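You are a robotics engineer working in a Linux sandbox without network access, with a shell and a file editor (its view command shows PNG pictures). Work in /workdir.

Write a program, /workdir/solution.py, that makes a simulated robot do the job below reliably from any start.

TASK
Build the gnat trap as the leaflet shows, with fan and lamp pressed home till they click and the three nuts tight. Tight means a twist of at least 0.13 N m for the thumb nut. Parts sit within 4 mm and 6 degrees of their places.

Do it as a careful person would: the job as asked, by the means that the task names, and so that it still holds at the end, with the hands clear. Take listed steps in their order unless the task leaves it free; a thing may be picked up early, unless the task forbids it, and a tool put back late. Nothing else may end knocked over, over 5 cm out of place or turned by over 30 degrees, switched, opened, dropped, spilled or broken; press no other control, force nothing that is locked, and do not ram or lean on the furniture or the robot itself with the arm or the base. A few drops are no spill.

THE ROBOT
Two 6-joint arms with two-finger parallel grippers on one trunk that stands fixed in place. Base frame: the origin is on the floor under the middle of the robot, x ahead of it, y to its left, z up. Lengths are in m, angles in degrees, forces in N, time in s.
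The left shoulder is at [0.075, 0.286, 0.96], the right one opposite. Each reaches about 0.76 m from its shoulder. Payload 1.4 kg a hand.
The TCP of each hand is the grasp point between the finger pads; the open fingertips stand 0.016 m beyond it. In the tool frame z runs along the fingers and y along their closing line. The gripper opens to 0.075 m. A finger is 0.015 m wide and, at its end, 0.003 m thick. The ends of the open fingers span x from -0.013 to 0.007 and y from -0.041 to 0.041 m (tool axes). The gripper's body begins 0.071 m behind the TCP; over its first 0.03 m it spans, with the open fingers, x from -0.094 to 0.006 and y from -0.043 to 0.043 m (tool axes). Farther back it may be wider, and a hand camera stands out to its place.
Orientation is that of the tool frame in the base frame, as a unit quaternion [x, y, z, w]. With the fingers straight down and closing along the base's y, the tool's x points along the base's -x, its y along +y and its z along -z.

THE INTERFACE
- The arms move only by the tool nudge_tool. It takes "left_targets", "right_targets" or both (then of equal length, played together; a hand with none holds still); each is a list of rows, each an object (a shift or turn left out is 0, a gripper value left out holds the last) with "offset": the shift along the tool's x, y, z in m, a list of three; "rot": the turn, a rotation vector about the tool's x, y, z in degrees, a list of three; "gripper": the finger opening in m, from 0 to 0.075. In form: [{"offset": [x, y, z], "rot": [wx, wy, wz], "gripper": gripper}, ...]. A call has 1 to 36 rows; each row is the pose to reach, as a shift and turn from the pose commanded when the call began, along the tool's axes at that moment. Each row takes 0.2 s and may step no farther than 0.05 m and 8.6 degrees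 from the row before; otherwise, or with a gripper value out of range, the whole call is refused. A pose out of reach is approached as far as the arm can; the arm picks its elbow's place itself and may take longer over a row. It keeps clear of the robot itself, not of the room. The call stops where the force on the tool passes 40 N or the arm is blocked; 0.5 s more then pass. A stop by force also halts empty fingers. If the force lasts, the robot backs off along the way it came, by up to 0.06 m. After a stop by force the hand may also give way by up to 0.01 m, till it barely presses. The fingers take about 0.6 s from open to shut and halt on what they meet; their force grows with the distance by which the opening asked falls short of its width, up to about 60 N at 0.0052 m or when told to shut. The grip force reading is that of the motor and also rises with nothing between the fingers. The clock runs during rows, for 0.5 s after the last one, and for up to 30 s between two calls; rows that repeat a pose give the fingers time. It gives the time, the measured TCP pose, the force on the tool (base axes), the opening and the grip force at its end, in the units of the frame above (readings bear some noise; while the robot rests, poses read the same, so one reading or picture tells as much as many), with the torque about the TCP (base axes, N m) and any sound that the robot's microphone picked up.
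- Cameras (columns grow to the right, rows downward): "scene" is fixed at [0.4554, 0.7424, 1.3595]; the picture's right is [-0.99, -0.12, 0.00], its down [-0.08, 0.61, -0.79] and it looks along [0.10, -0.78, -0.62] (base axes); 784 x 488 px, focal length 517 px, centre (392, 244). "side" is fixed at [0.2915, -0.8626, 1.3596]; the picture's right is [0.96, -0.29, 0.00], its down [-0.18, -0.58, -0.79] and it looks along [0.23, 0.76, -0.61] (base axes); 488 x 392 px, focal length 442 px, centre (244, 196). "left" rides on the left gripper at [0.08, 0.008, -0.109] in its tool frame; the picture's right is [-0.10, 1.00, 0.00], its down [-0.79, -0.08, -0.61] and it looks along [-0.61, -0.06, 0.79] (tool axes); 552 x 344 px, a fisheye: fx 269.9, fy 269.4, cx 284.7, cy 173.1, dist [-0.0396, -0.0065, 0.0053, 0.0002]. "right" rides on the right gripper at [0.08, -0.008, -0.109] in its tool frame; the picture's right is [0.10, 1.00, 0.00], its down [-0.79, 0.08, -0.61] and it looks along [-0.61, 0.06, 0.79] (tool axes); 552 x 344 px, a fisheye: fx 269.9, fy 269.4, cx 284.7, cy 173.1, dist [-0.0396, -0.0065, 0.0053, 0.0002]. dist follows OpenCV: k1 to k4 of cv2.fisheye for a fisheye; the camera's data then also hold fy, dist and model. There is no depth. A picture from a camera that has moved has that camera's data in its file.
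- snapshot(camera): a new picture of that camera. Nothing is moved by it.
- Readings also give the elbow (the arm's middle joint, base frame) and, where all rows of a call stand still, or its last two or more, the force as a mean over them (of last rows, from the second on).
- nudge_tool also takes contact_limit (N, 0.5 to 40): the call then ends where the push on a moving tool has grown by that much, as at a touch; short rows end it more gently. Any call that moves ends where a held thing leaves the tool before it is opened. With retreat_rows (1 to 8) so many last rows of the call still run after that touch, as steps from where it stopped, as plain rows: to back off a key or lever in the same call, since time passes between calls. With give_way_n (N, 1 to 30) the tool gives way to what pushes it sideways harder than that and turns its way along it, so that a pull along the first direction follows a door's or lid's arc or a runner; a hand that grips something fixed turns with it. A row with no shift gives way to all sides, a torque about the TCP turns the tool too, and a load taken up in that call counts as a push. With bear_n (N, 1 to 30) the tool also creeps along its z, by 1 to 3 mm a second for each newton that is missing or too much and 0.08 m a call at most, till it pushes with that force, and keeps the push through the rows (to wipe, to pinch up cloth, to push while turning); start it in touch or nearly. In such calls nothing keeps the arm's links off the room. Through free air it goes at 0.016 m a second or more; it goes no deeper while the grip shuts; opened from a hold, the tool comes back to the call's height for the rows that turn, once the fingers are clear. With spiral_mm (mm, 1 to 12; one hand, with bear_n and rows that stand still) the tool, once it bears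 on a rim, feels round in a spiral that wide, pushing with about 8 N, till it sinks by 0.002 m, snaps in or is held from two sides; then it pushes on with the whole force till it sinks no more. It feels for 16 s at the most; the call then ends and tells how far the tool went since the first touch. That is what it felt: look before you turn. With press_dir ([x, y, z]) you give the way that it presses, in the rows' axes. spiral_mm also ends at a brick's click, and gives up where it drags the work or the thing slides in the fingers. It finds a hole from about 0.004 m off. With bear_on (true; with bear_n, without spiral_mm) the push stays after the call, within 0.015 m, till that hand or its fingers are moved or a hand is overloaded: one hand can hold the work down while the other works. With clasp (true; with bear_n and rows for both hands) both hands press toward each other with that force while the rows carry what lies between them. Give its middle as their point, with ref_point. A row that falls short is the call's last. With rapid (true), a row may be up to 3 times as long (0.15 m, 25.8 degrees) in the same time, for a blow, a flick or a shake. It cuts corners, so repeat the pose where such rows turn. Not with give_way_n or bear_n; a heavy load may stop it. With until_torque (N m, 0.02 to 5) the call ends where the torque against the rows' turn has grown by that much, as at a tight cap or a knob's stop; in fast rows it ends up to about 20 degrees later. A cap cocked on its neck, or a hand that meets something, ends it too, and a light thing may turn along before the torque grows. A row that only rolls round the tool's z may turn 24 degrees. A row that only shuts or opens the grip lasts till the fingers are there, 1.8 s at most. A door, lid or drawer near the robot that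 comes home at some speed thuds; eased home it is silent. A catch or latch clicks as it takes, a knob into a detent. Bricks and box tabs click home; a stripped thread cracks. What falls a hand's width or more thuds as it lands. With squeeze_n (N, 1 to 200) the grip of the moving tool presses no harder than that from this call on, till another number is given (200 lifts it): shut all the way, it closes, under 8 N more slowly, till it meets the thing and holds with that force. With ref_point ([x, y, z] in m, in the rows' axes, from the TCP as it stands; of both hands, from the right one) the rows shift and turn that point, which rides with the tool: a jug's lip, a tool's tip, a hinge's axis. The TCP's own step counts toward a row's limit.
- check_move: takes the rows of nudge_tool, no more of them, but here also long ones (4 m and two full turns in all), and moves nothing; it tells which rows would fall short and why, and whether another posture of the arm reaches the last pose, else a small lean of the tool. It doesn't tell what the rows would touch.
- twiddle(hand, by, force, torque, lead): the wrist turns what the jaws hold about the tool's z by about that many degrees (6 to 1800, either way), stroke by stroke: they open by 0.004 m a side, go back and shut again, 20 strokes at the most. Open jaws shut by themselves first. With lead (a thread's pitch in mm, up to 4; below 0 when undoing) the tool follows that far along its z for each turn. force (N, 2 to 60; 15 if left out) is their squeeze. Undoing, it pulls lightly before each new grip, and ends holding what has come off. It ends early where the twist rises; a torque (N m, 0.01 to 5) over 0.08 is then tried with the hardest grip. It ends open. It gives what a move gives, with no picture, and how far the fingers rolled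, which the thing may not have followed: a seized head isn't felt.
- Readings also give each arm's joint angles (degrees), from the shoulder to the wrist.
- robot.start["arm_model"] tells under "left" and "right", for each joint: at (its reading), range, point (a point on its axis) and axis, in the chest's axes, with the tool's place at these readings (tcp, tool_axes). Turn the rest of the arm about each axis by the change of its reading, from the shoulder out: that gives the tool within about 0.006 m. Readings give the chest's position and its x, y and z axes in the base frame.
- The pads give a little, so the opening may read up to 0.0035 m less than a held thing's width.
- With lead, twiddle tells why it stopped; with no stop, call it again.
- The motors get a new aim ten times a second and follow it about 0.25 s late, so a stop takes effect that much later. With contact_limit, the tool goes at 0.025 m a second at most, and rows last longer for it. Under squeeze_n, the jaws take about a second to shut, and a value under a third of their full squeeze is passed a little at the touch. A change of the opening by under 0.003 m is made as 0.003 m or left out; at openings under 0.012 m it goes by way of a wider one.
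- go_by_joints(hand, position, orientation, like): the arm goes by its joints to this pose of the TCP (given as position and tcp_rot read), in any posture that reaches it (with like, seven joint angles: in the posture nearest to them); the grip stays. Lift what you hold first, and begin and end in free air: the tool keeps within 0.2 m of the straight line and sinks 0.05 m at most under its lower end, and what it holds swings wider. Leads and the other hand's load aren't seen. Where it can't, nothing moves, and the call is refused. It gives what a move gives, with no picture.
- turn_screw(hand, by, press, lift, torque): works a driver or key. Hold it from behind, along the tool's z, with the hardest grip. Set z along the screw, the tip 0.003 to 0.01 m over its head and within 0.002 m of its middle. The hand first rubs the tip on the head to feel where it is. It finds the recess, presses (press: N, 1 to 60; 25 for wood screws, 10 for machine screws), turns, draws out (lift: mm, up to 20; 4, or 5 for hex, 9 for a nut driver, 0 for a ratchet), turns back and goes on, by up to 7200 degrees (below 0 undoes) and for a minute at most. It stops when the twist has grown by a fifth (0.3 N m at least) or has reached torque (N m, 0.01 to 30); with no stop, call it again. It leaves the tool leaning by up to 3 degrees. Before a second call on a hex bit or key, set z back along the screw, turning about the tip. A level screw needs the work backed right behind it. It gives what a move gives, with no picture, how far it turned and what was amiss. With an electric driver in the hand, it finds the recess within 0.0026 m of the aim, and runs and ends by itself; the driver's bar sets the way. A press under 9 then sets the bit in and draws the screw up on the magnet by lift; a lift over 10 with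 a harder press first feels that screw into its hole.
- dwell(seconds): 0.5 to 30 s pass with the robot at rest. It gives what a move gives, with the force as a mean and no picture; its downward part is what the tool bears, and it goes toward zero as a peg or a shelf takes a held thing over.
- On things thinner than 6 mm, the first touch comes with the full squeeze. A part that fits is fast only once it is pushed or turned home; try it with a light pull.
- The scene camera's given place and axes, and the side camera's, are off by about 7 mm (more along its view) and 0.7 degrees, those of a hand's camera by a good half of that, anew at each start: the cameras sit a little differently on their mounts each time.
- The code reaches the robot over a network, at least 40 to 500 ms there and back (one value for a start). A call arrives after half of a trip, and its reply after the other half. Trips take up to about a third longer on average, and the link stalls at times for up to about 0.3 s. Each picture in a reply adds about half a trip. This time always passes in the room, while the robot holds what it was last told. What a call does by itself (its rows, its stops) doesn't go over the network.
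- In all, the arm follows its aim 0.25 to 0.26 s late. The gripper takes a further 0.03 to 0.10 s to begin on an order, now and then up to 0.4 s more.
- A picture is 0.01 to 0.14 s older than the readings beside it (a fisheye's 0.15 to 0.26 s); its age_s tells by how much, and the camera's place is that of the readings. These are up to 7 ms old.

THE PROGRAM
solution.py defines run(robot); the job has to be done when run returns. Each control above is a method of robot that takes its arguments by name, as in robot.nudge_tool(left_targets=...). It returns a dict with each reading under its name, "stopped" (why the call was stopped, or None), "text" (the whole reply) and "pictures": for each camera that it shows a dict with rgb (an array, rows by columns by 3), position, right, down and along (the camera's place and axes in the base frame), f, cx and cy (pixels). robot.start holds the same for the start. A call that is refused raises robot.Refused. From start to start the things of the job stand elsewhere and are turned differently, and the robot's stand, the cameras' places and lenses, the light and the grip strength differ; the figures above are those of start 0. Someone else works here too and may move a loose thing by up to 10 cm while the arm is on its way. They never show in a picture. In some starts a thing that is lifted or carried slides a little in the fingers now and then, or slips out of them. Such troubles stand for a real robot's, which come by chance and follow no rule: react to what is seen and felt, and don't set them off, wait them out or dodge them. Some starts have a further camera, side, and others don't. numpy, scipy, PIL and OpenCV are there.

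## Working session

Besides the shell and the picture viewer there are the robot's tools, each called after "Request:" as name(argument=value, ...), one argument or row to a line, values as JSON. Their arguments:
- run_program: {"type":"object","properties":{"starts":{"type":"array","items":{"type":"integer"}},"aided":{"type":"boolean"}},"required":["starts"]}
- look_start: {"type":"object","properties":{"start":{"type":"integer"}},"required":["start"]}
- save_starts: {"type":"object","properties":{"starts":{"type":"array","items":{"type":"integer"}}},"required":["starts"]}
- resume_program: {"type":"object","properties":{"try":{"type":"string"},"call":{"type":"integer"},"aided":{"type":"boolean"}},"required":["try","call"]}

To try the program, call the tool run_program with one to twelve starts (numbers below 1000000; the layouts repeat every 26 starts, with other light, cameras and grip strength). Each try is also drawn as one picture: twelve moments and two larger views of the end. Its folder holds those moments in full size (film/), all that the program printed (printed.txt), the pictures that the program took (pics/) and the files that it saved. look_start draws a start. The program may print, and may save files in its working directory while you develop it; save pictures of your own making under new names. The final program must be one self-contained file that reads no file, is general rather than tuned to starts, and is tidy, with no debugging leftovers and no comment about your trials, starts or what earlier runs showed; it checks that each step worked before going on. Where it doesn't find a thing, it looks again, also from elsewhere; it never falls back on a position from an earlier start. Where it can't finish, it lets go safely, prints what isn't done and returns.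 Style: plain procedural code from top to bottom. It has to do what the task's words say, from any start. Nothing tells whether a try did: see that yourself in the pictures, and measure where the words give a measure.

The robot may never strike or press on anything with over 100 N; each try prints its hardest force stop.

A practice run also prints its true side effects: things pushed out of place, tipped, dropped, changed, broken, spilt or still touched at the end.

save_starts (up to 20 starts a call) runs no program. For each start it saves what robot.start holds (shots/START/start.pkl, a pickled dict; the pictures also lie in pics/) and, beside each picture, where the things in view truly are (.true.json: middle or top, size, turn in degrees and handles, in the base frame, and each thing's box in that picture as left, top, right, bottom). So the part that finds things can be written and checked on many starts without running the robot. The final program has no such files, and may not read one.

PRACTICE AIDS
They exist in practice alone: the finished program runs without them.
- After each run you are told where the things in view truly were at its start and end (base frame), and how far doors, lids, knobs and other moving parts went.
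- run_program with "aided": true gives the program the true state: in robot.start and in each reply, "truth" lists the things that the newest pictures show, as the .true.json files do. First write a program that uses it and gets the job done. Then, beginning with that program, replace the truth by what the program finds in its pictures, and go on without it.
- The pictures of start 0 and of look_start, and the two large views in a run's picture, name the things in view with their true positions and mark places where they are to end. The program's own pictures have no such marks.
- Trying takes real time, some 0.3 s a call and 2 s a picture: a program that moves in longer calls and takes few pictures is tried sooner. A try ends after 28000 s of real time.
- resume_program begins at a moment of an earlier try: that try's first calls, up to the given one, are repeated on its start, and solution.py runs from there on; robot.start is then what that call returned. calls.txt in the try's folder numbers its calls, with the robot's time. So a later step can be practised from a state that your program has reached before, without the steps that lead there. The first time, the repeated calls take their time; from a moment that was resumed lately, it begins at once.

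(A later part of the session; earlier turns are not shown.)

```bash
cd /workdir; cat src/d_see.py src/e_find.py src/f_know.py
```

```text
# ------------------------------------------------------------------------------- fitting shapes to pictures

RANDOM = np.random.default_rng(0)


def sample(image, pixels, method=cv2.INTER_LINEAR, outside=0):
    """The image's values at pixels of any array shape."""
    flat = pixels.reshape(-1, 2).astype(np.float32)
    padded = np.pad(flat, ((0, 1024 - len(flat) % 1024), (0, 0))).reshape(-1, 1024, 2)
    values = cv2.remap(image, padded, None, method, borderValue=outside)
    return values.reshape(-1, *image.shape[2:])[:len(flat)].reshape(pixels.shape[:-1] + image.shape[2:])


def prepare(view, margin):
    """Adds to a picture its colour gradients and the mask of what its own hand leaves free."""
    height, width = view['rgb'].shape[:2]
    ray = rays(view, np.dstack(np.meshgrid(np.arange(1, width, 3), np.arange(1, height, 3))))
    covered = hidden(view['own'], apply(view['pose'], ray.reshape(-1, 3) * 400), view['pose'][:3, 3], margin)
    free = ~covered.reshape(ray.shape[:2]) & (ray[..., Z] > 0.53)
    view['free'] = np.pad(free.repeat(3, 0).repeat(3, 1)[2:height - 2, 2:width - 2], 2).astype(np.uint8)
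    smooth = cv2.GaussianBlur(np.sqrt(view['rgb'] + np.float32(20)), (0, 0), 0.6)
    view['slopes'] = [cv2.Scharr(smooth, -1, dx, 1 - dx, scale=1 / 32) for dx in (1, 0)]


def contrast(view, pixels, normals):
    """How strongly the picture changes along the normals, and not across them."""
    gx, gy = [sample(slope, pixels, cv2.INTER_CUBIC) for slope in view['slopes']]
    nx, ny = normals[..., :1], normals[..., 1:]
    return norm(gx * nx + gy * ny, axis=-1) - 0.5 * norm(gy * nx - gx * ny, axis=-1)


def in_picture(view, points):
    seen = apply(inv(view['pose']), points)
    pixels = project(view, seen)
    return pixels, (sample(view['free'], pixels, cv2.INTER_NEAREST) > 0) & (seen[..., Z] > 0)


def visible_edges(view, solid, pose, others):
    """The solid's edge points that the view shows, as pixels with their normals, with how far
    they move for a small move of the solid, and how far for a swelling of it."""
    eye = view['pose'][:3, 3]
    points, tangents, outward = outline(solid, apply(inv(pose), eye))
    placed = apply(pose, points)
    shown = in_picture(view, placed)[1] & ~blocked(solid, points, apply(inv(pose), eye), -0.1)
    shown[shown] = ~hidden(others, placed[shown], eye, 0.8)
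    points, tangents, outward = points[shown], tangents[shown], outward[shown]
    to_camera = inv(view['pose']) @ pose
    pixels = project(view, apply(to_camera, points))
    rate = np.stack([project(view, apply(to_camera, points + step)) - pixels
                     for step in np.eye(3) * 0.01], -1) / 0.01
    normals = unit(np.einsum('nij,nj->ni', rate, tangents))[:, ::-1] * [-1, 1]
    motion = np.concatenate([rate, np.radians(np.cross(points[:, None], rate))], -1)
    swell = np.einsum('ni,nij,nj->n', normals, rate, outward) / norm(rate[:, 0], axis=1)
    return pixels, normals, motion, swell


def fit(solid, pose, spread, views, others):
    """Fits a solid to the edges in the views, given the covariance of its pose about its own axes.

    Gives the information matrix and vector of the measured move, the share of edge points that
    found an edge, and their number.
    """
    def edges(move):
        return [(view, *visible_edges(view, solid, pose @ screw(move), others)) for view in views]

    move, seen = np.zeros(6), edges(np.zeros(6))
    count = sum(len(pixels) for _, pixels, *_ in seen)
    if count < 10:
        return np.zeros((6, 6)), move, 0, 0
    values, vectors = np.linalg.eigh(spread)
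    root, best = vectors * np.sqrt(values.clip(0)), np.zeros(6)
    doubt = max(np.abs(motion @ root).max(initial=0) for *_, motion, _ in seen)
    for width in [width for width in (1.3, 0.5, 0.2) if width * doubt > 0.7]:
        trials = np.vstack([best, best + width * RANDOM.normal(size=(500, 6))])
        scores, every = [], slice(None, None, math.ceil(count / 130))
        for view, pixels, normals, motion, _ in seen:
            moved = pixels[every] + np.tensordot(trials @ root.T, motion[every], (1, 2))
            scores.append(np.tanh(contrast(view, moved, normals[every]).clip(0) / 0.35))
        best = trials[np.argmax(min(count, 60) * np.hstack(scores).mean(1) - 0.4 * (trials ** 2).sum(1))]
        move = root @ best
    offsets = np.arange(-2.5, 2.6, 0.25)
    for width in (1.5, 1, 0.7):
        rows, misses, strengths = [], [], []
        for view, pixels, normals, motion, swell in edges(move) if move.any() else seen:
            profile = contrast(view, pixels[:, None] + offsets[:, None] * normals[:, None], normals[:, None])
            left, middle, right = profile[:, :-2], profile[:, 1:-1], profile[:, 2:]
            peaks = np.tanh(middle / 0.35) * ((middle > left) & (middle >= right) & (middle > 0.05))
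            peak = np.arange(len(pixels)), (peaks / (1 + (offsets[1:-1] / width) ** 2)).argmax(1)
            vertex = (left - right) / np.minimum(left + right - 2 * middle, -1e-9) / 2
            misses.append(offsets[1:-1][peak[1]] + 0.25 * vertex[peak].clip(-1, 1))
            rows.append(np.c_[np.einsum('ni,nij->nj', normals, motion), swell])
            strengths.append(peaks[peak])
        rows, misses, strengths = np.vstack(rows), np.hstack(misses), np.hstack(strengths)
        left_over = misses
        for _ in range(3):
            weights = strengths / (1 + (left_over / width) ** 2) ** 2
            weighted = rows.T * weights / (0.45 ** 2 * max(1, weights.sum() / 25 / len(views)))
            matrix, vector = weighted @ rows, weighted @ (misses + rows[:, :6] @ move)
            swelling = matrix[6] / (matrix[6, 6] + 0.4 ** -2)
            matrix, vector = matrix - np.outer(swelling, matrix[6]), vector - swelling * vector[6]
            better = spread @ np.linalg.solve(np.eye(6) + matrix[:6, :6] @ spread, vector[:6])
            swollen = (vector[6] - matrix[6, :6] @ better) * 0.4 ** 2
            left_over = misses - rows @ np.r_[better - move, swollen]
        move = better
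    support = np.sum((strengths > 0.3) & (np.abs(left_over) < 0.9)) / max(1, len(misses))
    return matrix[:6, :6], vector[:6], support, len(misses)


# ------------------------------------------------------------------------------- finding things

# Each colour's tone beside that of the table: log red/green, log blue/yellow, log brightness.
TONES = np.array([(0, 0, -0.1), (-0.16, -0.12, -0.5), (-0.04, 0.1, 0.1), (-0.03, 0.08, -1.1),
                  (0.13, -0.75, 0), (0.2, -0.35, 0.1), (-0.4, 0.65, -0.1), (0.25, 0.6, 0),
                  (-0.08, -0.33, -0.3)])
LEVELS = np.array([1, 4, 8, 12, 16, 20, 24, 32, 40, 48, 64, 80, 96])
CELL = 3
RACK = (52, 75)


def tones(view):
    red, green, blue = np.log(cv2.GaussianBlur(view['rgb'] + np.float32(8), (0, 0), 1)).transpose(2, 0, 1)
    return np.dstack([red - green, blue - (red + green) / 2, (red + green + blue) / 3])


def table_tone(views):
    found = []
    for view in views:
        pixels, shown = in_picture(view, lattice(steps(400, 700, 9), steps(-500, 500, 9), [0]))
        found.append(sample(tones(view), pixels[shown]))
    return np.median(np.vstack(found), 0)


def paint(view, table):
    """Names each pixel's colour, given the table's tone in this camera."""
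    tone = tones(view) - table.astype(np.float32)
    wooden = (norm(tone[..., :2] * [2, 1], axis=2) < 0.03) & (view['free'] > 0)
    if wooden.sum() > 3000:
        tone[..., 2] -= np.median(tone[wooden, 2])
    unlike = [(((tone - colour) * np.float32([2, 1, 0.13])) ** 2).sum(2) for colour in TONES.astype(np.float32)]
    view['colours'] = np.argmin(unlike, 0).astype(np.uint8)


def colour_votes(views):
    """For each cell of the space over the table, the share of views that see each colour there."""
    votes = np.zeros((UNSEEN, len(LEVELS), *table_grid(CELL).shape[:2]), np.float32)
    for view in views:
        for level, height in enumerate(LEVELS):
            cells = table_grid(CELL, height)
            near = np.nonzero(norm(cells - view['pose'][:3, 3], axis=2) < 560)
            pixels, shown = in_picture(view, cells[near])
            votes[(sample(view['colours'], pixels, cv2.INTER_NEAREST), level, *near)] += shown
    return votes / (votes.sum(0) + 0.2)


def postures(kind):
    """The ways in which the kind may rest on the table, each as a list of turned poses."""
    solid = SHAPES[kind]
    ways = [[spin(Z, angle) for angle in range(0, solid['fold'] if kind in ('duct', 'rack', 'block') else 1, 12)]]
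    if kind in ('lamp', 'short', 'long', 'lure'):
        radius, _, length = solid['skin'].max(0)
        ways.append([spin(Z, angle) @ shift(-length / 2, 0, radius) @ spin(Y, 90)
                     for angle in range(0, 360 if kind == 'lamp' else 180, 15)])
    return ways


def colour_matches(kind, poses, votes, taken):
    """Poses in the free cells where the kind's colours fill its shape and end there, best first."""
    solid = SHAPES[kind]
    skin, colours = [solid[key][solid['paint'] != UNSEEN] for key in ('skin', 'paint')]
    padded = np.pad(votes, ((0, 0), (0, 0), (40, 40), (40, 40)))

    def share(points, colours):
        probes = RANDOM.permutation(np.flatnonzero(points[:, Z] > 1))[:120]
        levels = np.abs(points[probes, 2:] - LEVELS).argmin(1)
        return sum(padded[colour, level, i:, j:][:len(taken), :taken.shape[1]] for colour, level, (i, j)
                   in zip(colours[probes], levels, np.rint(points[probes, :2] / CELL + 40).astype(int))) / len(probes)

    def score(pose):
        points = apply(pose, skin)
        edges = ConvexHull(points[:, :2]).equations
        depth = points[:, :2] @ edges[:, :2].T + edges[:, 2]
        halo, rim = points + edges[depth.argmax(1)] * [9, 9, 0], depth.max(1) > -2
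        return share(points, colours) - share(halo[rim], colours[rim])

    scores = np.array([score(pose) for pose in poses])
    best = np.where(taken, 0, scores.max(0))
    peaks = np.argwhere((best == cv2.dilate(best, np.ones((13, 13)))) & (best > 0.05))
    return sorted([(best[i, j], shift(table_grid(CELL)[i, j]) @ poses[scores[:, i, j].argmax()])
                   for i, j in peaks], key=lambda match: -match[0])


def resting_spread(pose, slide, turn, rock=1):
    """The covariance, about its own axes, of a thing that may have slid and turned on the table."""
    axes = np.kron(np.eye(2), pose[:3, :3])
    tilt = 0.05 if pose[Z, Z] > 0.9 else 1.5
    return axes.T @ np.diag([slide, slide, rock * (0.2 + tilt / 2), rock * tilt, rock * tilt, turn]) ** 2 @ axes


def settle(kind, pose, views, others):
    """Brings a rough pose onto the edges in the views; also gives the share that found an edge."""
    solid = SHAPES[kind]
    views = sorted([view for view in views if in_picture(view, apply(pose, solid['skin'][::7]))[1].mean() > 0.3],
                   key=lambda view: norm((view['pose'] - pose)[:3, 3]))[:6]

    def sharpness(turned):
        return np.mean(np.tanh(np.hstack([[0]] + [contrast(view, *visible_edges(view, solid, turned, others)[:2])
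                                                  for view in views]).clip(0) / 0.35))

    for slide in (8, 2, 1):
        if slide == 2 and kind in ('base', 'roof', 'rotor'):
            pose = max((pose @ spin(Z, angle) for angle in range(0, solid['fold'], 3)), key=sharpness)
        spread = resting_spread(pose, slide, 1 + slide)
        matrix, vector, support, count = fit(solid, pose, spread, views, others)
        pose = pose @ screw(spread @ np.linalg.solve(np.eye(6) + matrix @ spread, vector))
    return pose, support * count / (count + 10)


def search(kinds, views, known):
    """Finds things of these kinds beside the known ones, which are given as (kind, pose)."""
    votes, cells, found = colour_votes(views), table_grid(CELL), []
    for size in range(len(SIZES)):
        there = known + found
        bodies = [(SHAPES[kind], pose) for kind, pose in there]
        taken = np.uint8(np.hypot(cells[..., X] - 60, np.abs(cells[..., Y]) - 300) > 770)
        for kind, pose in there:
            if kind != 'rack':
                corners = (apply(pose, SHAPES[kind]['skin']) - cells[0, 0])[:, 1::-1] / CELL
                cv2.fillConvexPoly(taken, cv2.convexHull(np.int32(np.rint(corners))), 1)
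        choices = []
        for kind in set(kinds) & set(SIZES[size]):
            for poses in postures(kind):
                for score, pose in colour_matches(kind, poses, votes, taken)[:2 * kinds.count(kind) + 3]:
                    off_rack = min([(np.abs(apply(inv(rack), pose[:3, 3])[:2]) - RACK).max()
                                    for other, rack in there if other == 'rack'], default=99)
                    for lift in [0] * int(off_rack > -9) + [10] * int(off_rack < 9):
                        place, support = settle(kind, shift(0, 0, lift) @ pose, views, bodies)
                        choices.append((support + score / 3, kind, place, support, score))
        for score, kind, pose, *more in sorted(choices, key=lambda choice: -choice[0]):
            middle = apply(pose, SHAPES[kind]['skin'].mean(0))
            apart = all(norm(apply(place, SHAPES[other]['skin'].mean(0)) - middle) > 15 + 25 * (size < 2)
                        for other, place in found if other != 'rack')
            ok = score > 0.55 and apart and [other for other, _ in found].count(kind) < kinds.count(kind)
            if ok:
                found.append((kind, pose))
    return found


SIZES = [('base', 'roof', 'duct', 'rack'), ('block', 'grid', 'cup', 'rotor'), ('lamp', 'lure', 'nut', 'long', 'short')]
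KINDS = [kind for size in SIZES for kind in size] + ['nut', 'long', 'short'] * 2


def leaflet_pose(points):
    """The pose of the leaning board on which most features above the far table lie."""
    points = points[(np.abs(points - [850, 0, 170]) < [200, 650, 150]).all(1)]
    triples = RANDOM.choice(points, (500, 3))
    normals = unit(np.cross(triples[:, 1] - triples[:, 0], triples[:, 2] - triples[:, 0]))
    on = ((np.abs(np.einsum('tpi,ti->tp', points - triples[:, :1], normals)) < 3)
          & (np.abs(np.abs(normals[:, 2:]) - 0.5) < 0.2))
    best = on.sum(1).argmax()
    back = normals[best] * np.sign(normals[best, X])
    pose = spin(Z, bearing(back)) @ spin(Y, -math.degrees(math.asin(back[Z])))
    low, high = np.percentile(apply(inv(pose), points[on[best]]), (1, 99), axis=0)
    pose = pose @ shift((low + high) / 2)
    return pose @ shift(0, 0, -pose[Z, 3] / pose[Z, Z])
# ------------------------------------------------------------------------------- what is known

# A Kalman filter holds both arms' errors and each thing's pose. A thing is 'on' the table
# (None), a hand or the base, and its pose counts from there.
ARM = {'left': slice(0, ERRORS), 'right': slice(ERRORS, 2 * ERRORS)}
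BELIEF = {'errors': np.zeros(2 * ERRORS), 'spread': np.diag(np.tile(ERROR_SPREAD, 2) ** 2)}
THINGS, JOINTS, NOW, TABLE_TONE = {}, {}, {}, {}
BACKLASH = np.array([0.08, 0, 0, 0, 0.04, 0])


def adjoint(pose):
    """Turns a small move about the pose's own axes into the same move about the world's."""
    matrix = np.kron(np.eye(2), pose[:3, :3])
    matrix[:3, 3:] = np.radians(np.cross(pose[:3, 3], pose[:3, :3].T).T)
    return matrix


def place_of(name):
    if name is None:
        return np.eye(4)
    if name in SIDE:
        return true_hand(name, JOINTS[name], BELIEF['errors'][ARM[name]])
    return place_of(THINGS[name]['on']) @ THINGS[name]['pose']


def solid_of(name):
    return SHAPES[THINGS[name]['kind']]


def gap_of(hand):
    return NOW[hand + '_finger_gap'] * 1000


def drift(name, place=true_hand):
    """How a hand or thing moves in the world for a unit of each unknown of the filter."""
    rows = np.zeros((6, len(BELIEF['spread'])))
    if name in SIDE:
        rows[:, ARM[name]] = sensitivity(place, name, JOINTS[name], BELIEF['errors'][ARM[name]])
    elif name is not None:
        rows[:, THINGS[name]['slot']] = adjoint(place_of(name))
        rows += drift(THINGS[name]['on'])
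    return rows


def note_joints(hand, q):
    """Takes a new reading of the joints; the farther they have moved, the less is known of their play."""
    q = np.clip(JOINTS[hand], q - BACKLASH, q + BACKLASH)
    slots = np.arange(2 * ERRORS)[ARM[hand]][PLAY]
    kept = math.exp(-(np.abs(q - JOINTS[hand]).max() + 0.2) / 12)
    BELIEF['errors'][slots] *= kept
    BELIEF['spread'][slots] *= kept
    BELIEF['spread'][:, slots] *= kept
    BELIEF['spread'][slots, slots] += (1 - kept ** 2) * ERROR_SPREAD[PLAY] ** 2
    JOINTS[hand] = q


def put(name, pose, on, spread):
    """Forgets where a thing was, and takes it to be at this pose on its support."""
    if name not in THINGS:
        size = len(BELIEF['spread'])
        THINGS[name] = {'kind': name.split()[0], 'slot': slice(size, size + 6)}
        BELIEF['spread'] = np.pad(BELIEF['spread'], (0, 6))
    slot = THINGS[name]['slot']
    THINGS[name].update(pose=pose, on=on)
    BELIEF['spread'][slot] = BELIEF['spread'][:, slot] = 0
    BELIEF['spread'][slot, slot] = spread


def loosen(name, slide, turn):
    """Allows for a thing's having shifted and turned by about so much on its support."""
    slot, pose = THINGS[name]['slot'], THINGS[name]['pose']
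    if THINGS[name]['on'] is None:
        BELIEF['spread'][slot, slot] += resting_spread(pose, slide, turn, 0)
    else:
        BELIEF['spread'][slot, slot] += np.diag(np.repeat([slide, turn], 3) ** 2.0)


def correct(rows, matrix, vector):
    """Takes in a measurement of what the rows give, as an information matrix and vector."""
    spread = BELIEF['spread']
    gain = spread @ rows.T @ inv(np.eye(len(rows)) + matrix @ rows @ spread @ rows.T)
    step = gain @ vector
    spread -= gain @ matrix @ rows @ spread
    spread[:] = (spread + spread.T) / 2
    BELIEF['errors'] += step[:2 * ERRORS]
    for thing in THINGS.values():
        thing['pose'] = thing['pose'] @ screw(step[thing['slot']])


def measure(view, name):
    """Corrects the filter by a thing's edges in a view.

    Gives True or False for whether it is where it was thought to be, None if too little shows.
    """
    hand, pose, solid = view['hand'], place_of(name), solid_of(name)
    view['pose'] = true_camera(hand, JOINTS[hand], BELIEF['errors'][ARM[hand]])
    eye = view['pose'][:3, 3]
    others = [(solid_of(other), place_of(other)) for other in THINGS if other != name
              and norm(place_of(other)[:3, 3] - eye) < norm(pose[:3, 3] - eye) + 200]
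    others += hand_bodies(place_of(OTHER[hand]), gap_of(OTHER[hand]))
    rows = inv(adjoint(pose)) @ (drift(name) - drift(hand, true_camera))
    rows[5] *= solid['fold'] > 0
    spread = rows @ BELIEF['spread'] @ rows.T
    matrix, vector, support, count = fit(solid, pose, spread, [view], others)
    if count < 14:
        return None
    if support > 0.5:
        correct(rows, matrix, vector)
    return bool(support > 0.5)
```

```bash
cd /workdir; cat src/g_plan.py src/h_move.py src/i_hold.py; cat tmp/hooks.py tmp/build.py tmp/lg.sh
```

```text
# ------------------------------------------------------------------------------- finding ways

ARM_RADIUS = 40


def joints_to(hand, pose):
    """The joint readings that bring the hand truly to the pose, or None if out of reach."""
    errors = BELIEF['errors'][ARM[hand]]
    aim = joints_for(hand, pose)
    q = aim - errors[OFFSET]
    if slack(q) < -9:
        return None
    for _ in range(3):
        q = q + aim - joints_for(hand, true_hand(hand, q, errors))
    return q if slack(q) > 0.7 else None


def arm_balls(hand, q):
    """Centres of balls that cover the forearm and the wrist."""
    _, _, fore, wrist, _ = chain(hand, q)
    return np.vstack([apply(fore, [(-35 * i, 0, 0) for i in range(8)]),
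                      apply(wrist, [(0, 0, 37), (0, 0, 0), (30, 0, 0), (55, 0, 0)])])


def load_of(hand):
    return [(solid_of(name), thing['pose']) for name, thing in THINGS.items() if thing['on'] == hand]


def skin_of(solid, pose):
    return np.insert(apply(pose, solid['skin']), 3, 0, axis=1)


def arm_cloud(hand, pose):
    bodies = hand_bodies(pose, gap_of(hand)) + [(solid, pose @ held) for solid, held in load_of(hand)]
    corners = np.vstack([apply(place, solid['corners'][::1 + len(solid['corners']) // 100]) for solid, place in bodies])
    return np.vstack([np.insert(arm_balls(hand, joints_for(hand, pose)), 3, ARM_RADIUS + 10, axis=1), np.insert(corners, 3, 15, axis=1)])


def obstacles(without=()):
    """Balls (x, y, z, radius) that cover the things which no hand holds."""
    return np.vstack([skin_of(solid_of(name), place_of(name)) for name, thing in THINGS.items()
                      if thing['on'] not in SIDE and name not in without])


def room(hand, pose, gap, cloud, load=()):
    """The least distance of the arm and its load from the table and the obstacles, up to 30."""
    q = joints_for(hand, pose)
    if slack(q) < 8 and joints_to(hand, pose) is None:
        return -99
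    least = 30
    near = cloud[cdist([apply(pose, [-10, 0, -60])], cloud[:, :3])[0] < 220]
    for solid, place in hand_bodies(pose, gap) + [(solid, pose @ held) for solid, held in load]:
        low, high = solid['bounds']
        local = apply(inv(place), near[:, :3])
        around = np.maximum(low - local, local - high).T.max(0) < least + near[:, 3]
        least = min(least, apply(place, solid['corners'])[:, Z].min())
        if around.any():
            least = min(least, (distance(solid, local[around]) - near[around, 3]).min())
    balls = arm_balls(hand, q)
    tall = cloud[cloud[:, Z] + cloud[:, 3] > balls[:, Z].min() - ARM_RADIUS - least]
    return (cdist(balls, tall[:, :3]) - tall[:, 3] - ARM_RADIUS).min(initial=least)


def way_out(hand, pose, gap, cloud, load=()):
    """Poses that lead in straight lines from a pose among things into open space, or None."""
    start = room(hand, pose, gap, cloud, load)
    if start > 20:
        return [pose]
    ahead = spin(Z, bearing(pose[:3, Z] - pose[:3, X]))
    for need, lift, turn, rise in itertools.product((8, 4, 1), (0, 15), (0, 25, -25, 60, -60), (90, 60, 35, 12)):
        if rise == 90 and (lift or turn):
            continue
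        corner = shift(0, 0, lift) @ pose
        direction = (ahead @ spin(Z, turn) @ spin(Y, rise))[:3, X] * -1
        for place in between(pose, corner, 8)[:lift] + between(corner, shift(direction * 260) @ corner, 8):
            free = room(hand, place, gap, cloud, load)
            if free < min(need, start - 0.5):
                break
            if free > 20:
                return [pose, corner, place] if lift and place[Z, 3] > corner[Z, 3] else [pose, place]
    return None


def route(hand, start, goal, gap, cloud, load=()):
    """Joint angles that lead through open space from one pose to another, or None."""
    def clear(a, b):
        shares = RANDOM.permutation(steps(0, 1, 2 / (np.abs(b - a).max() + 0.1)))
        return all(room(hand, chain(hand, a + share * (b - a))[-1], gap, cloud, load) > 13 for share in shares)

    def raised(pose, scale):
        inward = unit((SHOULDER[hand] - pose[:3, 3]) * [1, 1, 0])
        return shift(scale * (RANDOM.random() * UP + RANDOM.random() * inward + RANDOM.normal(0, 0.15, 3))) @ pose

    for scale in [0] + list(np.linspace(60, 400, 150)):
        vias = [raised(pose, scale) for pose in (start, goal) if scale and RANDOM.random() < 0.8]
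        stops = [joints_for(hand, pose) for pose in [start, *vias, goal]]
        if all(joints_to(hand, pose) is not None for pose in vias) and all(map(clear, stops, stops[1:])):
            return [joints_to(hand, pose) for pose in [*vias, goal]]
    return None


def viewpoint(hand, target, gap, cloud, across=None):
    """A free pose from which the hand's camera sees the target point: steeply from above, or at
    right angles to a direction. None if there is none."""
    others = [(solid_of(name), place_of(name)) for name in THINGS if THINGS[name]['on'] not in SIDE
              and distance(solid_of(name), apply(inv(place_of(name)), target[None]))[0] > 12]
    choices = []
    for heading, pitch, away in itertools.product(range(-120, 121, 15), range(-15, 50, 15), (200, 250, 310, 380)):
        axes = pointing(heading, pitch)
        sight = (axes @ CAMERA[hand])[:3, :3] @ unit(np.array([0, -0.22, 1]))
        eye = target - away * sight
        cost = away / 100 + (pitch / 30 if across is None else 4 * abs(sight @ across) - pitch / 60)
        choices.append((cost, eye, shift(eye - apply(axes, CAMERA[hand][:3, 3])) @ axes))
    for _, eye, pose in sorted(choices, key=lambda choice: choice[0]):
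        if (slack(joints_for(hand, pose)) > 6 and room(hand, pose, gap, cloud) > 25
                and not hidden(others, target[None], eye, 6)[0]):
            return pose
    return None
# ------------------------------------------------------------------------------- moving and looking

AIM, ROBOT = {}, {}
LAG = {hand: np.zeros(6) for hand in SIDE}
PARKED = {hand: shift(240, 450 * side, 280) @ pointing(30 * side, 0) for hand, side in SIDE.items()}


def need(condition, trouble):
    if condition is None or condition is False or condition is np.False_:
        raise RuntimeError(trouble)
    return condition


def reading(hand):
    pose = shift(np.multiply(NOW[hand + '_position'], 1000) - [0, 0, TABLE])
    pose[:3, :3] = Rotation.from_quat(NOW[hand + '_tcp_rot']).as_matrix()
    return pose


def play(hand, poses, gap=None, **options):
    """Commands these poses, one in 0.2 s. Gives whether all were played."""
    for first in range(0, len(poses), 36):
        part = poses[first:first + 36]
        rows = [{'offset': (row[:3] / 1000).tolist(), 'rot': row[3:].tolist()}
                for row in [unscrew(inv(AIM[hand]) @ pose) for pose in part]]
        if gap is not None:
            rows[0]['gripper'] = gap / 1000
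        reply = ROBOT['robot'].nudge_tool(**{hand + '_targets': rows}, **options)
        NOW.update(reply)
        note_joints(hand, joints_for(hand, reading(hand)))
        if reply['stopped'] or 'out of reach' in reply:
            AIM[hand] = reading(hand)
            return False
        AIM[hand] = part[-1]
    return True


def eased(hand, stops, speed=40):
    """Poses for a smooth move through joint angles that comes to rest at each of them."""
    poses = []
    for a, b in zip(stops, stops[1:]):
        for count in itertools.count(1):
            part = [chain(hand, a + (b - a) * (1 - math.cos(math.pi * i / count)) / 2)[-1] for i in range(count + 1)]
            moves = np.array([unscrew(inv(p) @ q) for p, q in zip(part, part[1:])])
            if max(norm(moves[:, :3], axis=1).max() / speed, norm(moves[:, 3:], axis=1).max() / 8) < 1:
                break
        poses += part[1:] + part[-1:]
    return poses


def command(hand, pose):
    """The pose to command so that the hand truly comes to this one."""
    q = need(joints_to(hand, pose), 'a pose is out of reach')
    return chain(hand, q + np.clip(2 * (q - JOINTS[hand]), -BACKLASH, BACKLASH) - LAG[hand])[-1]


def slide(hand, *poses, step=8, touch=False, **options):
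    """Moves in straight lines through true poses. Unless it may touch, the joints' lag is learnt."""
    way = []
    for a, b in zip((place_of(hand), *poses), poses):
        way += between(a, b, step, step / 3) + [b]
    done = play(hand, [command(hand, pose) for pose in way], **options)
    if not touch:
        need(done, 'the hand met something')
        LAG[hand] += 0.3 * (joints_for(hand, reading(hand)) - joints_for(hand, AIM[hand]) - LAG[hand]).clip(-0.6, 0.6)
    return done


def fingers(hand, gap, **options):
    play(hand, [AIM[hand]] * 2, gap, **options)


def all_around(hand, *poses):
    """Obstacles for a hand: the things, and the other arm where it is and at these poses."""
    other = OTHER[hand]
    return np.vstack([obstacles()] + [arm_cloud(other, pose) for pose in (place_of(other), *poses)])


def travel(hand, goal):
    """Takes the hand and its load to a true pose, keeping clear of everything."""
    around = gap_of(hand), all_around(hand), load_of(hand)
    out = need(way_out(hand, place_of(hand), *around), 'no way out for the hand')
    into = need(way_out(hand, goal, *around), 'no way in for the hand')[::-1]
    stops = need(route(hand, out[-1], into[0], *around), 'no free way for the hand')
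    if out[1:]:
        slide(hand, *out[1:], step=10)
    need(play(hand, eased(hand, [joints_for(hand, AIM[hand])] + stops, 30 if load_of(hand) else 40)),
         'the hand met something on its way')
    if into[1:]:
        slide(hand, *into[1:], step=10)


def picture(hand):
    errors = BELIEF['errors'][ARM[hand]]
    view = dict(ROBOT['robot'].snapshot(camera=hand)['pictures'][hand], hand=hand, q=JOINTS[hand],
                pose=true_camera(hand, JOINTS[hand], errors), own=hand_bodies(place_of(hand), gap_of(hand))[:3])
    prepare(view, 2 if THINGS else 7)
    return view


def look(hand, *names):
    """Measures things in a new picture. Gives for each whether it showed where expected."""
    view = picture(hand)
    return {name: measure(view, name) for name in names}


# Poses of the left hand for a first look at the table: x, y, z, heading, pitch and roll.
SURVEY = [(330, 460, 240, 10, 10, 0), (420, 500, 240, -40, 10, 0), (530, 420, 240, 20, 25, 0),
          (560, 220, 240, -25, 30, 0), (450, 250, 240, 45, 10, 0), (450, 90, 250, -10, 20, -20),
          (330, 80, 240, -60, -5, 0), (260, 170, 300, -10, 15, 20), (300, 300, 260, -50, 0, 0)]


def survey():
    """Looks over the table with both hands, learns the arms' errors and finds the things."""
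    def go(hand, pose):
        poses = eased(hand, [joints_for(hand, AIM[hand]), joints_for(hand, pose)])
        need(play(hand, poses + poses[-1:], 75), 'the hand met something above the table')

    views = []
    for hand in SIDE:
        AIM[hand], JOINTS[hand] = reading(hand), joints_for(hand, reading(hand))
    for hand in SIDE:
        go(hand, PARKED[hand])
    for hand, side in SIDE.items():
        for x, y, z, heading, pitch, roll in SURVEY:
            go(hand, shift(x, y * side, z) @ pointing(heading * side, pitch, roll * side))
            views.append(picture(hand))
        go(hand, PARKED[hand])
    BELIEF['errors'], BELIEF['spread'], points = calibrate(views)
    put('leaflet', leaflet_pose(points), None, 0)
    for hand in SIDE:
        own = [view for view in views if view['hand'] == hand]
        TABLE_TONE[hand] = table_tone(own)
        for view in own:
            view['own'] = hand_bodies(view['pose'] @ inv(CAMERA[hand] @ screw(BELIEF['errors'][ARM[hand]][MOUNT])), 75)[:3]
            prepare(view, 2)
            paint(view, TABLE_TONE[hand])
    for kind, pose in search(KINDS, views, [('leaflet', place_of('leaflet'))]):
        number = [thing['kind'] for thing in THINGS.values()].count(kind) + 1
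        put(f'{kind} {number}' if KINDS.count(kind) > 1 else kind, pose, None, resting_spread(pose, 1, 1))
# ------------------------------------------------------------------------------- choosing grips

# For each kind: the width to grip, the height of the grip, and its depth beyond the TCP.
GRIPS = {'cup': (3, 32, 9), 'duct': (3, 26, 9), 'lure': (25, 17, 10), 'rotor': (16, 17, 11),
         'grid': (26, 18.5, 10), 'lamp': (20, 33, 10), 'short': (16, 34, 6), 'long': (16, 62, 4),
         'roof': (23.4, 27, 4), 'nut': (22, 8.5, 11)}


def grips(kind, lying):
    """Tool poses in the thing's frame, each with a cost for its awkwardness."""
    _, height, depth = GRIPS[kind]
    found = []
    for pitch in range(-80, 81, 10) if lying else range(-15, 71, 3 if kind == 'cup' else 5):
        for heading in np.arange(0, 120, 7.5) if kind in ('duct', 'roof') else [0]:
            for side in (-39.5, 39.5) if kind in ('cup', 'duct') else [0]:
                ahead = 0.27 * pitch - 7 if side else 0
                found.append((abs(pitch - 25) / 60, spin(Z, heading) @ shift(ahead, side, height)
                              @ pointing(0, pitch) @ shift(-1, 0, -depth)))
    return sorted(found, key=lambda grip: grip[0])


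def gaps(kind):
    """The openings for taking, holding and letting go."""
    width = GRIPS[kind][0]
    return width + 14, width, max(13, width + 5)


def turned(kind, pose):
    """The poses that look the same as this one."""
    return [pose @ spin(Z, angle) for angle in np.arange(0, 360, {'duct': 120, 'roof': 120, 'cup': 3}.get(kind, 7.5))]


def cheapest(hand, kind, pose, grip, judge):
    """The three best turns of a pose for a grip, as (cost, pose, what the judge found)."""
    options, best = [], []
    for option in turned(kind, pose):
        tool = option @ grip
        q = joints_for(hand, tool) - BELIEF['errors'][ARM[hand]][OFFSET]
        if slack(q) > -4 and abs(tool[Z, Y]) < 0.2:
            options.append(((abs(q[4] - 90) + abs(q[5])) / 200 + max(0, 8 - slack(q)) / 8 + 5 * abs(tool[Z, Y]), option))
    for strain, option in sorted(options, key=lambda option: option[0]):
        if best and strain > best[0][0]:
            break
        cost, finding = judge(option @ grip)
        if cost < math.inf:
            best = sorted(best + [(strain + cost, option, finding)], key=lambda option: option[0])
    return best[:3]


def tightness(least):
    return math.inf if least < 0.8 else 4 / (min(least, 8) + 0.5) - 4 / 8.5


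def pick_options(hand, kind, pose, grip, cloud):
    cloud = np.vstack([cloud, skin_of(SHAPES[kind], pose)])
    return cheapest(hand, kind, pose, grip,
                    lambda tool: (tightness(room(hand, tool, gaps(kind)[0], cloud)), None))


def seat_options(hand, kind, seat, grip, cloud):
    """Turns of a seat (pose, height to start from, greatest fall), each with its least fall."""
    pose, entry, greatest = seat

    def judge(tool):
        best, least = (math.inf, None), 30
        for height in sorted({*steps(0, entry + 4, 12), *steps(0, greatest, 4)}, reverse=True):
            least = min(least, *[room(hand, shift(0, 0, height) @ tool, gap, cloud) for gap in gaps(kind)[1:]])
            if least < 0.8:
                break
            if height <= greatest and tightness(least) + height / 15 < best[0]:
                best = tightness(least) + height / 15, height
        return best

    return cheapest(hand, kind, pose, grip, judge)


def can_pick(hand, kind, pose, grip, cloud):
    lifted = shift(0, 0, 25 if kind == 'long' else 5) @ pose @ grip
    return (way_out(hand, pose @ grip, gaps(kind)[0], np.vstack([cloud, skin_of(SHAPES[kind], pose)]))
            and way_out(hand, lifted, gaps(kind)[1], cloud, [(SHAPES[kind], inv(grip))]))


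def can_seat(hand, kind, pose, entry, fall, grip, cloud):
    return (way_out(hand, shift(0, 0, entry) @ pose @ grip, gaps(kind)[1], cloud, [(SHAPES[kind], inv(grip))])
            and way_out(hand, shift(0, 0, fall) @ pose @ grip, gaps(kind)[2], cloud))


def plan(kind, pose, seat, cloud):
    """The hand, the turned pose and the grip that best bring a thing to a seat, or None."""
    choices = []
    for awkward, grip in grips(kind, pose[Z, Z] < 0.5):
        if len(choices) > 5 and awkward + 0.3 > min(choice[0] for choice in choices):
            break
        for hand in SIDE:
            picks = pick_options(hand, kind, pose, grip, cloud)
            seats = picks and seat_options(hand, kind, seat, grip, cloud)
            choices += [(awkward + a + b, hand, grip, start, end, fall) for a, start, _ in picks for b, end, fall in seats]
    for cost, hand, grip, start, end, fall in sorted(choices, key=lambda choice: choice[0])[:25]:
        if can_pick(hand, kind, start, grip, cloud) and can_seat(hand, kind, end, seat[1], fall, grip, cloud):
            return hand, start, grip, end, fall, cost
    return None


def on_rod(number, height):
    return spin(Z, 120 * number) @ shift(ROD_RING, 0, height)


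# The leaflet's steps: the kind, what it goes on, its seat there, the height over the seat at
# which it is lined up, and the height from which it may be let slide.
STEPS = ([('cup', 'base', shift(0, 0, 24), 9, 3), ('lure', 'cup', shift(0, 0, 4), 10, 3)]
         + [('short', 'base', on_rod(i, 24), 154, 45) for i in range(3)]
         + [('duct', 'base', shift(0, 0, 68), 110, 40), ('rotor', 'duct', shift(0, 0, 12), 12, 0),
            ('grid', 'duct', shift(0, 0, 30), 8, 0), ('lamp', 'grid', shift(0, 0, 11), 16, 0)]
         + [('long', 'base', on_rod(i, 74), 104, 30) for i in range(3)]
         + [('roof', 'base', shift(0, 0, 162), 16, 0)]
         + [('nut', 'base', on_rod(i, 174), 4, 0) for i in range(3)])
# ---- development hooks
import pickle,base64,zlib,time as _time,traceback
np.set_printoptions(precision=1,suppress=True,linewidth=200)
DEV={'n':0,'over':[],'pics':{},'t0':_time.time()}
def note(*a):
    with open('log.txt','a') as f: print('%4d'%DEV['n'],*[round(float(x),2) if isinstance(x,(float,np.floating)) else x for x in a],file=f)
class Spy:
    def __init__(s,r): s.r=r;s.start=r.start
    def __getattr__(s,k):
        def call(**a):
            r=getattr(s.r,k)(**a);DEV['n']+=1
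            if k!='snapshot':
                h='left' if 'left_targets' in a else 'right'
                extra={x:y for x,y in a.items() if 'targets' not in x}
                words=[l for l in r['text'].split('\n') if not l.startswith(('left','right','time','chest'))]
                note('  .',h[0],len(a.get(h+'_targets',[])),'t%.0f'%r['time'],'z%.1f'%(r[h+'_position'][2]*1000-720),'F',np.array(r[h+'_wrist_force']),'T%.2f'%r[h+'_torque'][2],'gap%.1f/%.0f'%(r[h+'_finger_gap']*1000,r[h+'_finger_force']),extra or '',' '.join(words)[:300])
            return r
        return call
_fit=fit
def fit(solid,pose,spread,views,others):
    r=_fit(solid,pose,spread,views,others);DEV['fit']=(r,spread,others);return r
_measure=measure
def measure(view,name):
    r=_measure(view,name);(M,b,sup,n),sp,others=DEV['fit']
    view['pose']=true_camera(view['hand'],JOINTS[view['hand']],BELIEF['errors'][ARM[view['hand']]])
    u=np.linalg.solve(np.eye(6)+M@sp,b);note('  see',view['hand'][0],name,r,'%.2f'%sup,n,sp@u,'chi %.0f'%(u@sp@u))
    DEV['over'].append((DEV['n'],view['hand'],name,visible_edges(view,solid_of(name),place_of(name),others)[0].astype(np.float32),view['pose'],place_of(name),place_of(view['hand']),gap_of(view['hand'])));DEV['pics'][DEV['n']]=cv2.imencode('.jpg',view['rgb'][...,::-1],[1,96])[1]
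    return r
def checkpoint(k):
    note('== step',k,'real %.0f cpu %.0f'%(_time.time()-DEV['t0'],_time.process_time()))
    pickle.dump((k,DEV['n'],BELIEF,THINGS,JOINTS,{a:b for a,b in NOW.items() if a not in('pictures','truth')},TABLE_TONE,AIM,LAG),open(f'state{k}.pkl','wb'))
def restore():
    if not STATE: return None
    k,DEV['n'],*ds=pickle.loads(zlib.decompress(base64.b64decode(STATE)))
    for d,e in zip((BELIEF,THINGS,JOINTS,NOW,TABLE_TONE,AIM,LAG),ds): d.update(e)
    return k
_run=run
def run(robot):
    try: _run(Spy(robot))
    except Exception: note(traceback.format_exc()[-900:]);print(traceback.format_exc()[-200:])
    pickle.dump((DEV['over'],DEV['pics']),open('over.pkl','wb'))
import sys,glob,base64,zlib,pickle
# build.py LAST [state.pkl] [extra.py]
src='\n\n'.join(open(f).read().strip('\n')+'\n' for f in sorted(glob.glob('/workdir/src/*.py')))
state=[a for a in sys.argv[2:] if a.endswith('.pkl')];extra=[a for a in sys.argv[2:] if a.endswith('.py')]
b=base64.b64encode(zlib.compress(open(state[0],'rb').read())).decode() if state else ''
if state: print('call',pickle.load(open(state[0],'rb'))[1])
out=src+''.join(open(e).read() for e in extra)+f'\nLAST={sys.argv[1]}\nSTATE={b!r}\n'+open('/workdir/tmp/hooks.py').read()
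compile(out,'s','exec');open('/workdir/solution.py','w').write(out)
#!/bin/bash
# lg.sh run from to [grep -v pattern]
awk -v a=$2 -v b=$3 '$1+0>=a && $1+0<=b' /workdir/runs/$1*/log.txt | sed -E 's/(left|right) joints allow.*: \[[^]]*\]//; s/ +/ /g; s/\[ /[/g; s/\. /, /g; s/-0,/0,/g; s/True/+/; s/ , / /' | grep -vE "${4:-XXX}" | cut -c1-${W:-200}
```

```bash
cd /workdir; tmp/lg.sh 013 0 9999; tail -12 runs/013_start0/log.txt
```

```text
 225 == step 4 real 374 cpu 1
 225 plan short 3 right 55 15.0 2.0
 226 r 2 t490 z280.4 F [1.1 -0.7 0.9] T-0.03 gap30.5/0 
 227 r 17 t494 z83.7 F [-5.3 1.2 0.4] T-0.01 gap30.5/0 
 228 see r short 3 + 0.81 75 [0.1 0.2 -0.9 0, 0.2 0, ] chi 1
 229 r 18 t499 z89.0 F [-1.2 0.8 1.2] T0.00 gap30.5/0 
 230 see r short 3 + 0.80 102 [-0.6 0, -0.4 0, 0, 0, ] chi 0
 231 r 8 t502 z42.5 F [-1.6 0.4 1.6] T0.02 gap30.5/0 
 232 see r short 3 + 0.89 89 [0.1 1.2 0.3 0, 0, 0, ] chi 1
 233 r 2 t504 z42.1 F [0, 0.8 1.3] T-0.01 gap30.5/0 
 234 r 2 t506 z41.9 F [-1.4 1.3 2, ] T0.02 gap14.9/30 {'squeeze_n': 30} 
 235 r 2 t508 z46.1 F [1.9 -1.3 -1.4] T-0.04 gap14.9/30 
 236 see r short 3 + 0.86 74 [-1.2 1, -0.6 -0.4 -2.3 0, ] chi 3
 237 r 3 t510 z60.3 F [2.8 -1.2 -1.9] T-0.02 gap14.9/30 
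 238 r 26 t516 z238.9 F [-0.1 -0.7 -0.5] T0.03 gap14.9/30 
 239 see r base + 0.82 146 [-0.7 -1.3 -0.5 -0.1 0.1 -0.2] chi 2
 239 see r short 3 + 0.86 74 [1.3 -0.5 -0.4 -0.5 0.3 0, ] chi 1
 240 l 2 t518 z280.4 F [0.4 0, -0.2] T0.01 gap75.0/0 
 241 l 23 t523 z276.8 F [-3, 0.6 0, ] T0.01 gap75.0/0 
 242 see l base + 0.64 219 [-2.9 -0.6 -1, 0, 0.2 0, ] chi 2
 242 see l short 3 + 0.71 24 [0.7 -0.1 -0.1 0, 0.1 0, ] chi 0
 243 r 2 t525 z238.7 F [1.4 -0.3 0.2] T0.00 gap14.9/30 
 244 r 3 t527 z224.2 F [-1, 0.2 0.7] T-0.03 gap14.9/30 
 245 see l base + 0.66 215 [-0.1 0.2 0, 0, 0, 0, ] chi 0
 245 see l short 3 + 0.83 24 [0, -0.2 0.4 0.1 0.3 0, ] chi 1
 246 see r base + 0.69 165 [1, -1.3 -0.1 0, 0, -0.2] chi 3
 246 see r short 3 + 0.92 74 [0.1 -0.1 0, -0.3 -0.1 0, ] chi 1
 246 miss [-0.6 0.5 4.9 -0.4 0.5 0.2]
 247 r 2 t530 z220.4 F [0.7 0.8 1.2] T-0.02 gap14.9/30 
 248 see l base + 0.62 212 [-0.1 0.1 0.1 0, 0, 0, ] chi 0
 248 see l short 3 + 0.88 24 [0, 0.1 -0.3 0, 0.1 0, ] chi 1
 249 see r base + 0.75 166 [-0.2 -0.5 -0.2 0, 0, -0.1] chi 2
 249 see r short 3 + 0.88 75 [0.1 -0.1 0, 0, -0.1 0, ] chi 0
 249 miss [-0.4 0.4 0.9 -0.1 0.5 0.2]
 250 r 2 t532 z218.4 F [-0.8 -0.3 0.3] T-0.02 gap14.9/30 
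 251 r 4 t534 z211.4 F [-0.3 -0.3 1.4] T-0.03 gap14.9/30 
 251 down 146 [0.3 -0.4 -0.1 -0.2 0, 0.2]
 252 r 3 t535 z205.8 F [0, 0, 0.8] T-0.04 gap14.9/29 
 252 down 140 [-0.4 -0.1 0.2 -0.1 -0.1 0.1]
 253 r 5 t537 z185.3 F [-0.7 -0.8 0.4] T0.00 gap14.9/30 
 253 down 119 [0.1 0.1 0.7 0, -0.1 0.1]
 254 r 6 t539 z159.6 F [-1, -1, 0.7] T0.05 gap14.9/30 
 254 down 94 [0, -0.4 -0.1 0, 0.1 0, ]
 255 r 6 t541 z130.2 F [0.1 -0.3 1.6] T0.03 gap14.9/30 
 255 down 64 [0, -0.1 0.6 -0.1 -0.2 0, ]
 256 r 10 t544 z80.6 F [0.2 0.5 1.7] T0.00 gap14.9/30 
 256 down 15.0 [0.1 -0.4 0, -0.1 -0.2 0, ]
 257 see l base + 0.57 141 [0, 0.1 0.1 0, 0, 0, ] chi 1
 257 see l short 3 + 0.73 15 [-0.1 -0.4 0.3 0.4 1.3 0, ] chi 1
 257 at [-0.1 -0.8 15.3 0.3 1.1 -0.1]
 258 r 2 t547 z80.3 F [-0.4 -0.2 1.2] T-0.03 gap20.9/0 
 259 r 16 t551 z220.1 F [-0.2 -0.3 -2.1] T0.03 gap20.9/0 
 260 r 22 t556 z279.5 F [-0.8 0.3 -0.1] T-0.01 gap20.9/0 
 261 see l base + 0.73 186 [0.5 0.4 0, 0, 0, 0.2] chi 1
 261 see l short 3 + 0.56 36 [0.7 -0.3 -0.2 0.1 0.5 0, ] chi 2
 261 seated [0.7 -0.2 -0.2 0.1 0.5 0, ]
 262 l 23 t562 z280.1 F [1.2 -0.2 0.9] T-0.02 gap75.0/0 
 262 == step 5 real 472 cpu 12
 262 plan duct left 55 0.0 2.7
 263 l 2 t567 z280.4 F [0.5 -0.5 0.2] T0.00 gap17.0/0 
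 264 l 25 t573 z114.4 F [7.5 -2.1 -0.8] T-0.01 gap17.0/0 
 265 see l duct + 0.77 324 [2.7 -2.7 0.1 -0.1 0, 0.1] chi 2
 266 l 7 t576 z95.9 F [6.1 -0.8 -1.4] T-0.04 gap17.0/0 
 267 see l duct + 0.71 445 [-0.7 1.8 -1.3 0.2 0.2 0.2] chi 3
 268 l 7 t579 z49.7 F [-4.4 0.9 1.6] T0.00 gap17.0/0 
 269 see l duct + 0.78 319 [-0.4 1.2 -1.2 0.2 0, -0.1] chi 3
 270 l 2 t581 z48.2 F [1.7 -0.4 1, ] T-0.03 gap17.0/0 
 271 l 2 t583 z48.3 F [-1.2 0.8 0.7] T-0.01 gap4.5/31 {'squeeze_n': 30} 
 272 l 2 t585 z50.0 F [4, -1.6 -1.4] T0.02 gap4.5/31 
 273 see l duct + 0.66 265 [1.9 -2.3 -0.5 0.5 0.2 3.4] chi 7
 274 l 4 t588 z69.4 F [4.1 -1.1 -1.7] T-0.03 gap4.5/31 
 275 l 26 t594 z240.8 F [-7.6 3.2 -2.6] T-0.02 gap4.5/31 
 276 see l base + 0.55 165 [2.8 -0.6 2.4 -0.1 -0.3 0, ] chi 5
 276 see l duct + 0.76 265 [0.3 -0.9 0.5 -0.8 0, 0.7] chi 1
 277 r 2 t596 z279.6 F [-0.5 -0.6 0.4] T-0.04 gap75.0/0 
 278 r 21 t601 z264.1 F [-1.2 -1.3 -1.2] T0.01 gap75.0/0 
 279 see r base + 0.71 244 [-1.9 -0.9 -1.5 -0.1 0.2 0, ] chi 1
 279 see r duct + 0.56 248 [0.2 0.5 1.7 -0.1 0.1 0, ] chi 8
 280 l 2 t603 z250.5 F [2.6 -1.2 -0.1] T-0.03 gap4.5/31 
 281 l 2 t604 z243.0 F [-10.2 3.6 -3.5] T0.05 gap4.5/31 
 281 ^^^^^^^^^^^
 File "solution.py", line 1269, in run
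 do_step(*step)
 ~~~~~~~^^^^^^^
 File "solution.py", line 1257, in do_step
 seat_part(hand, name, onto, inv(place_of(onto)) @ end @ inv(turn), entry, fall)
 ~~~~~~~~~^^^^^^^^^^^^^^^^^^^^^^^^^^^^^^^^^^^^^^^^^^^^^^^^^^^^^^^^^^^^^^^^^^^^^^
 File "solution.py", line 1209, in seat_part
 travel(hand, tool(entry + 4))
 ~~~~~~^^^^^^^^^^^^^^^^^^^^^^^
 File "solution.py", line 999, in travel
 slide(hand, *into[1:], step=10)
 ~~~~~^^^^^^^^^^^^^^^^^^^^^^^^^^
 File "solution.py", line 971, in slide
 done = play(hand, [command(hand, pose) for pose in way], **options)
 ~~~~~~~^^^^^^^^^^^^
 File "solution.py", line 962, in command
 q = need(joints_to(hand, pose), 'a pose is out of reach')
 File "solution.py", line 919, in need
 raise RuntimeError(trouble)
RuntimeError: a pose is out of reach

  File "solution.py", line 999, in travel
    slide(hand, *into[1:], step=10)
    ~~~~~^^^^^^^^^^^^^^^^^^^^^^^^^^
  File "solution.py", line 971, in slide
    done = play(hand, [command(hand, pose) for pose in way], **options)
                       ~~~~~~~^^^^^^^^^^^^
  File "solution.py", line 962, in command
    q = need(joints_to(hand, pose), 'a pose is out of reach')
  File "solution.py", line 919, in need
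    raise RuntimeError(trouble)
RuntimeError: a pose is out of reach
```

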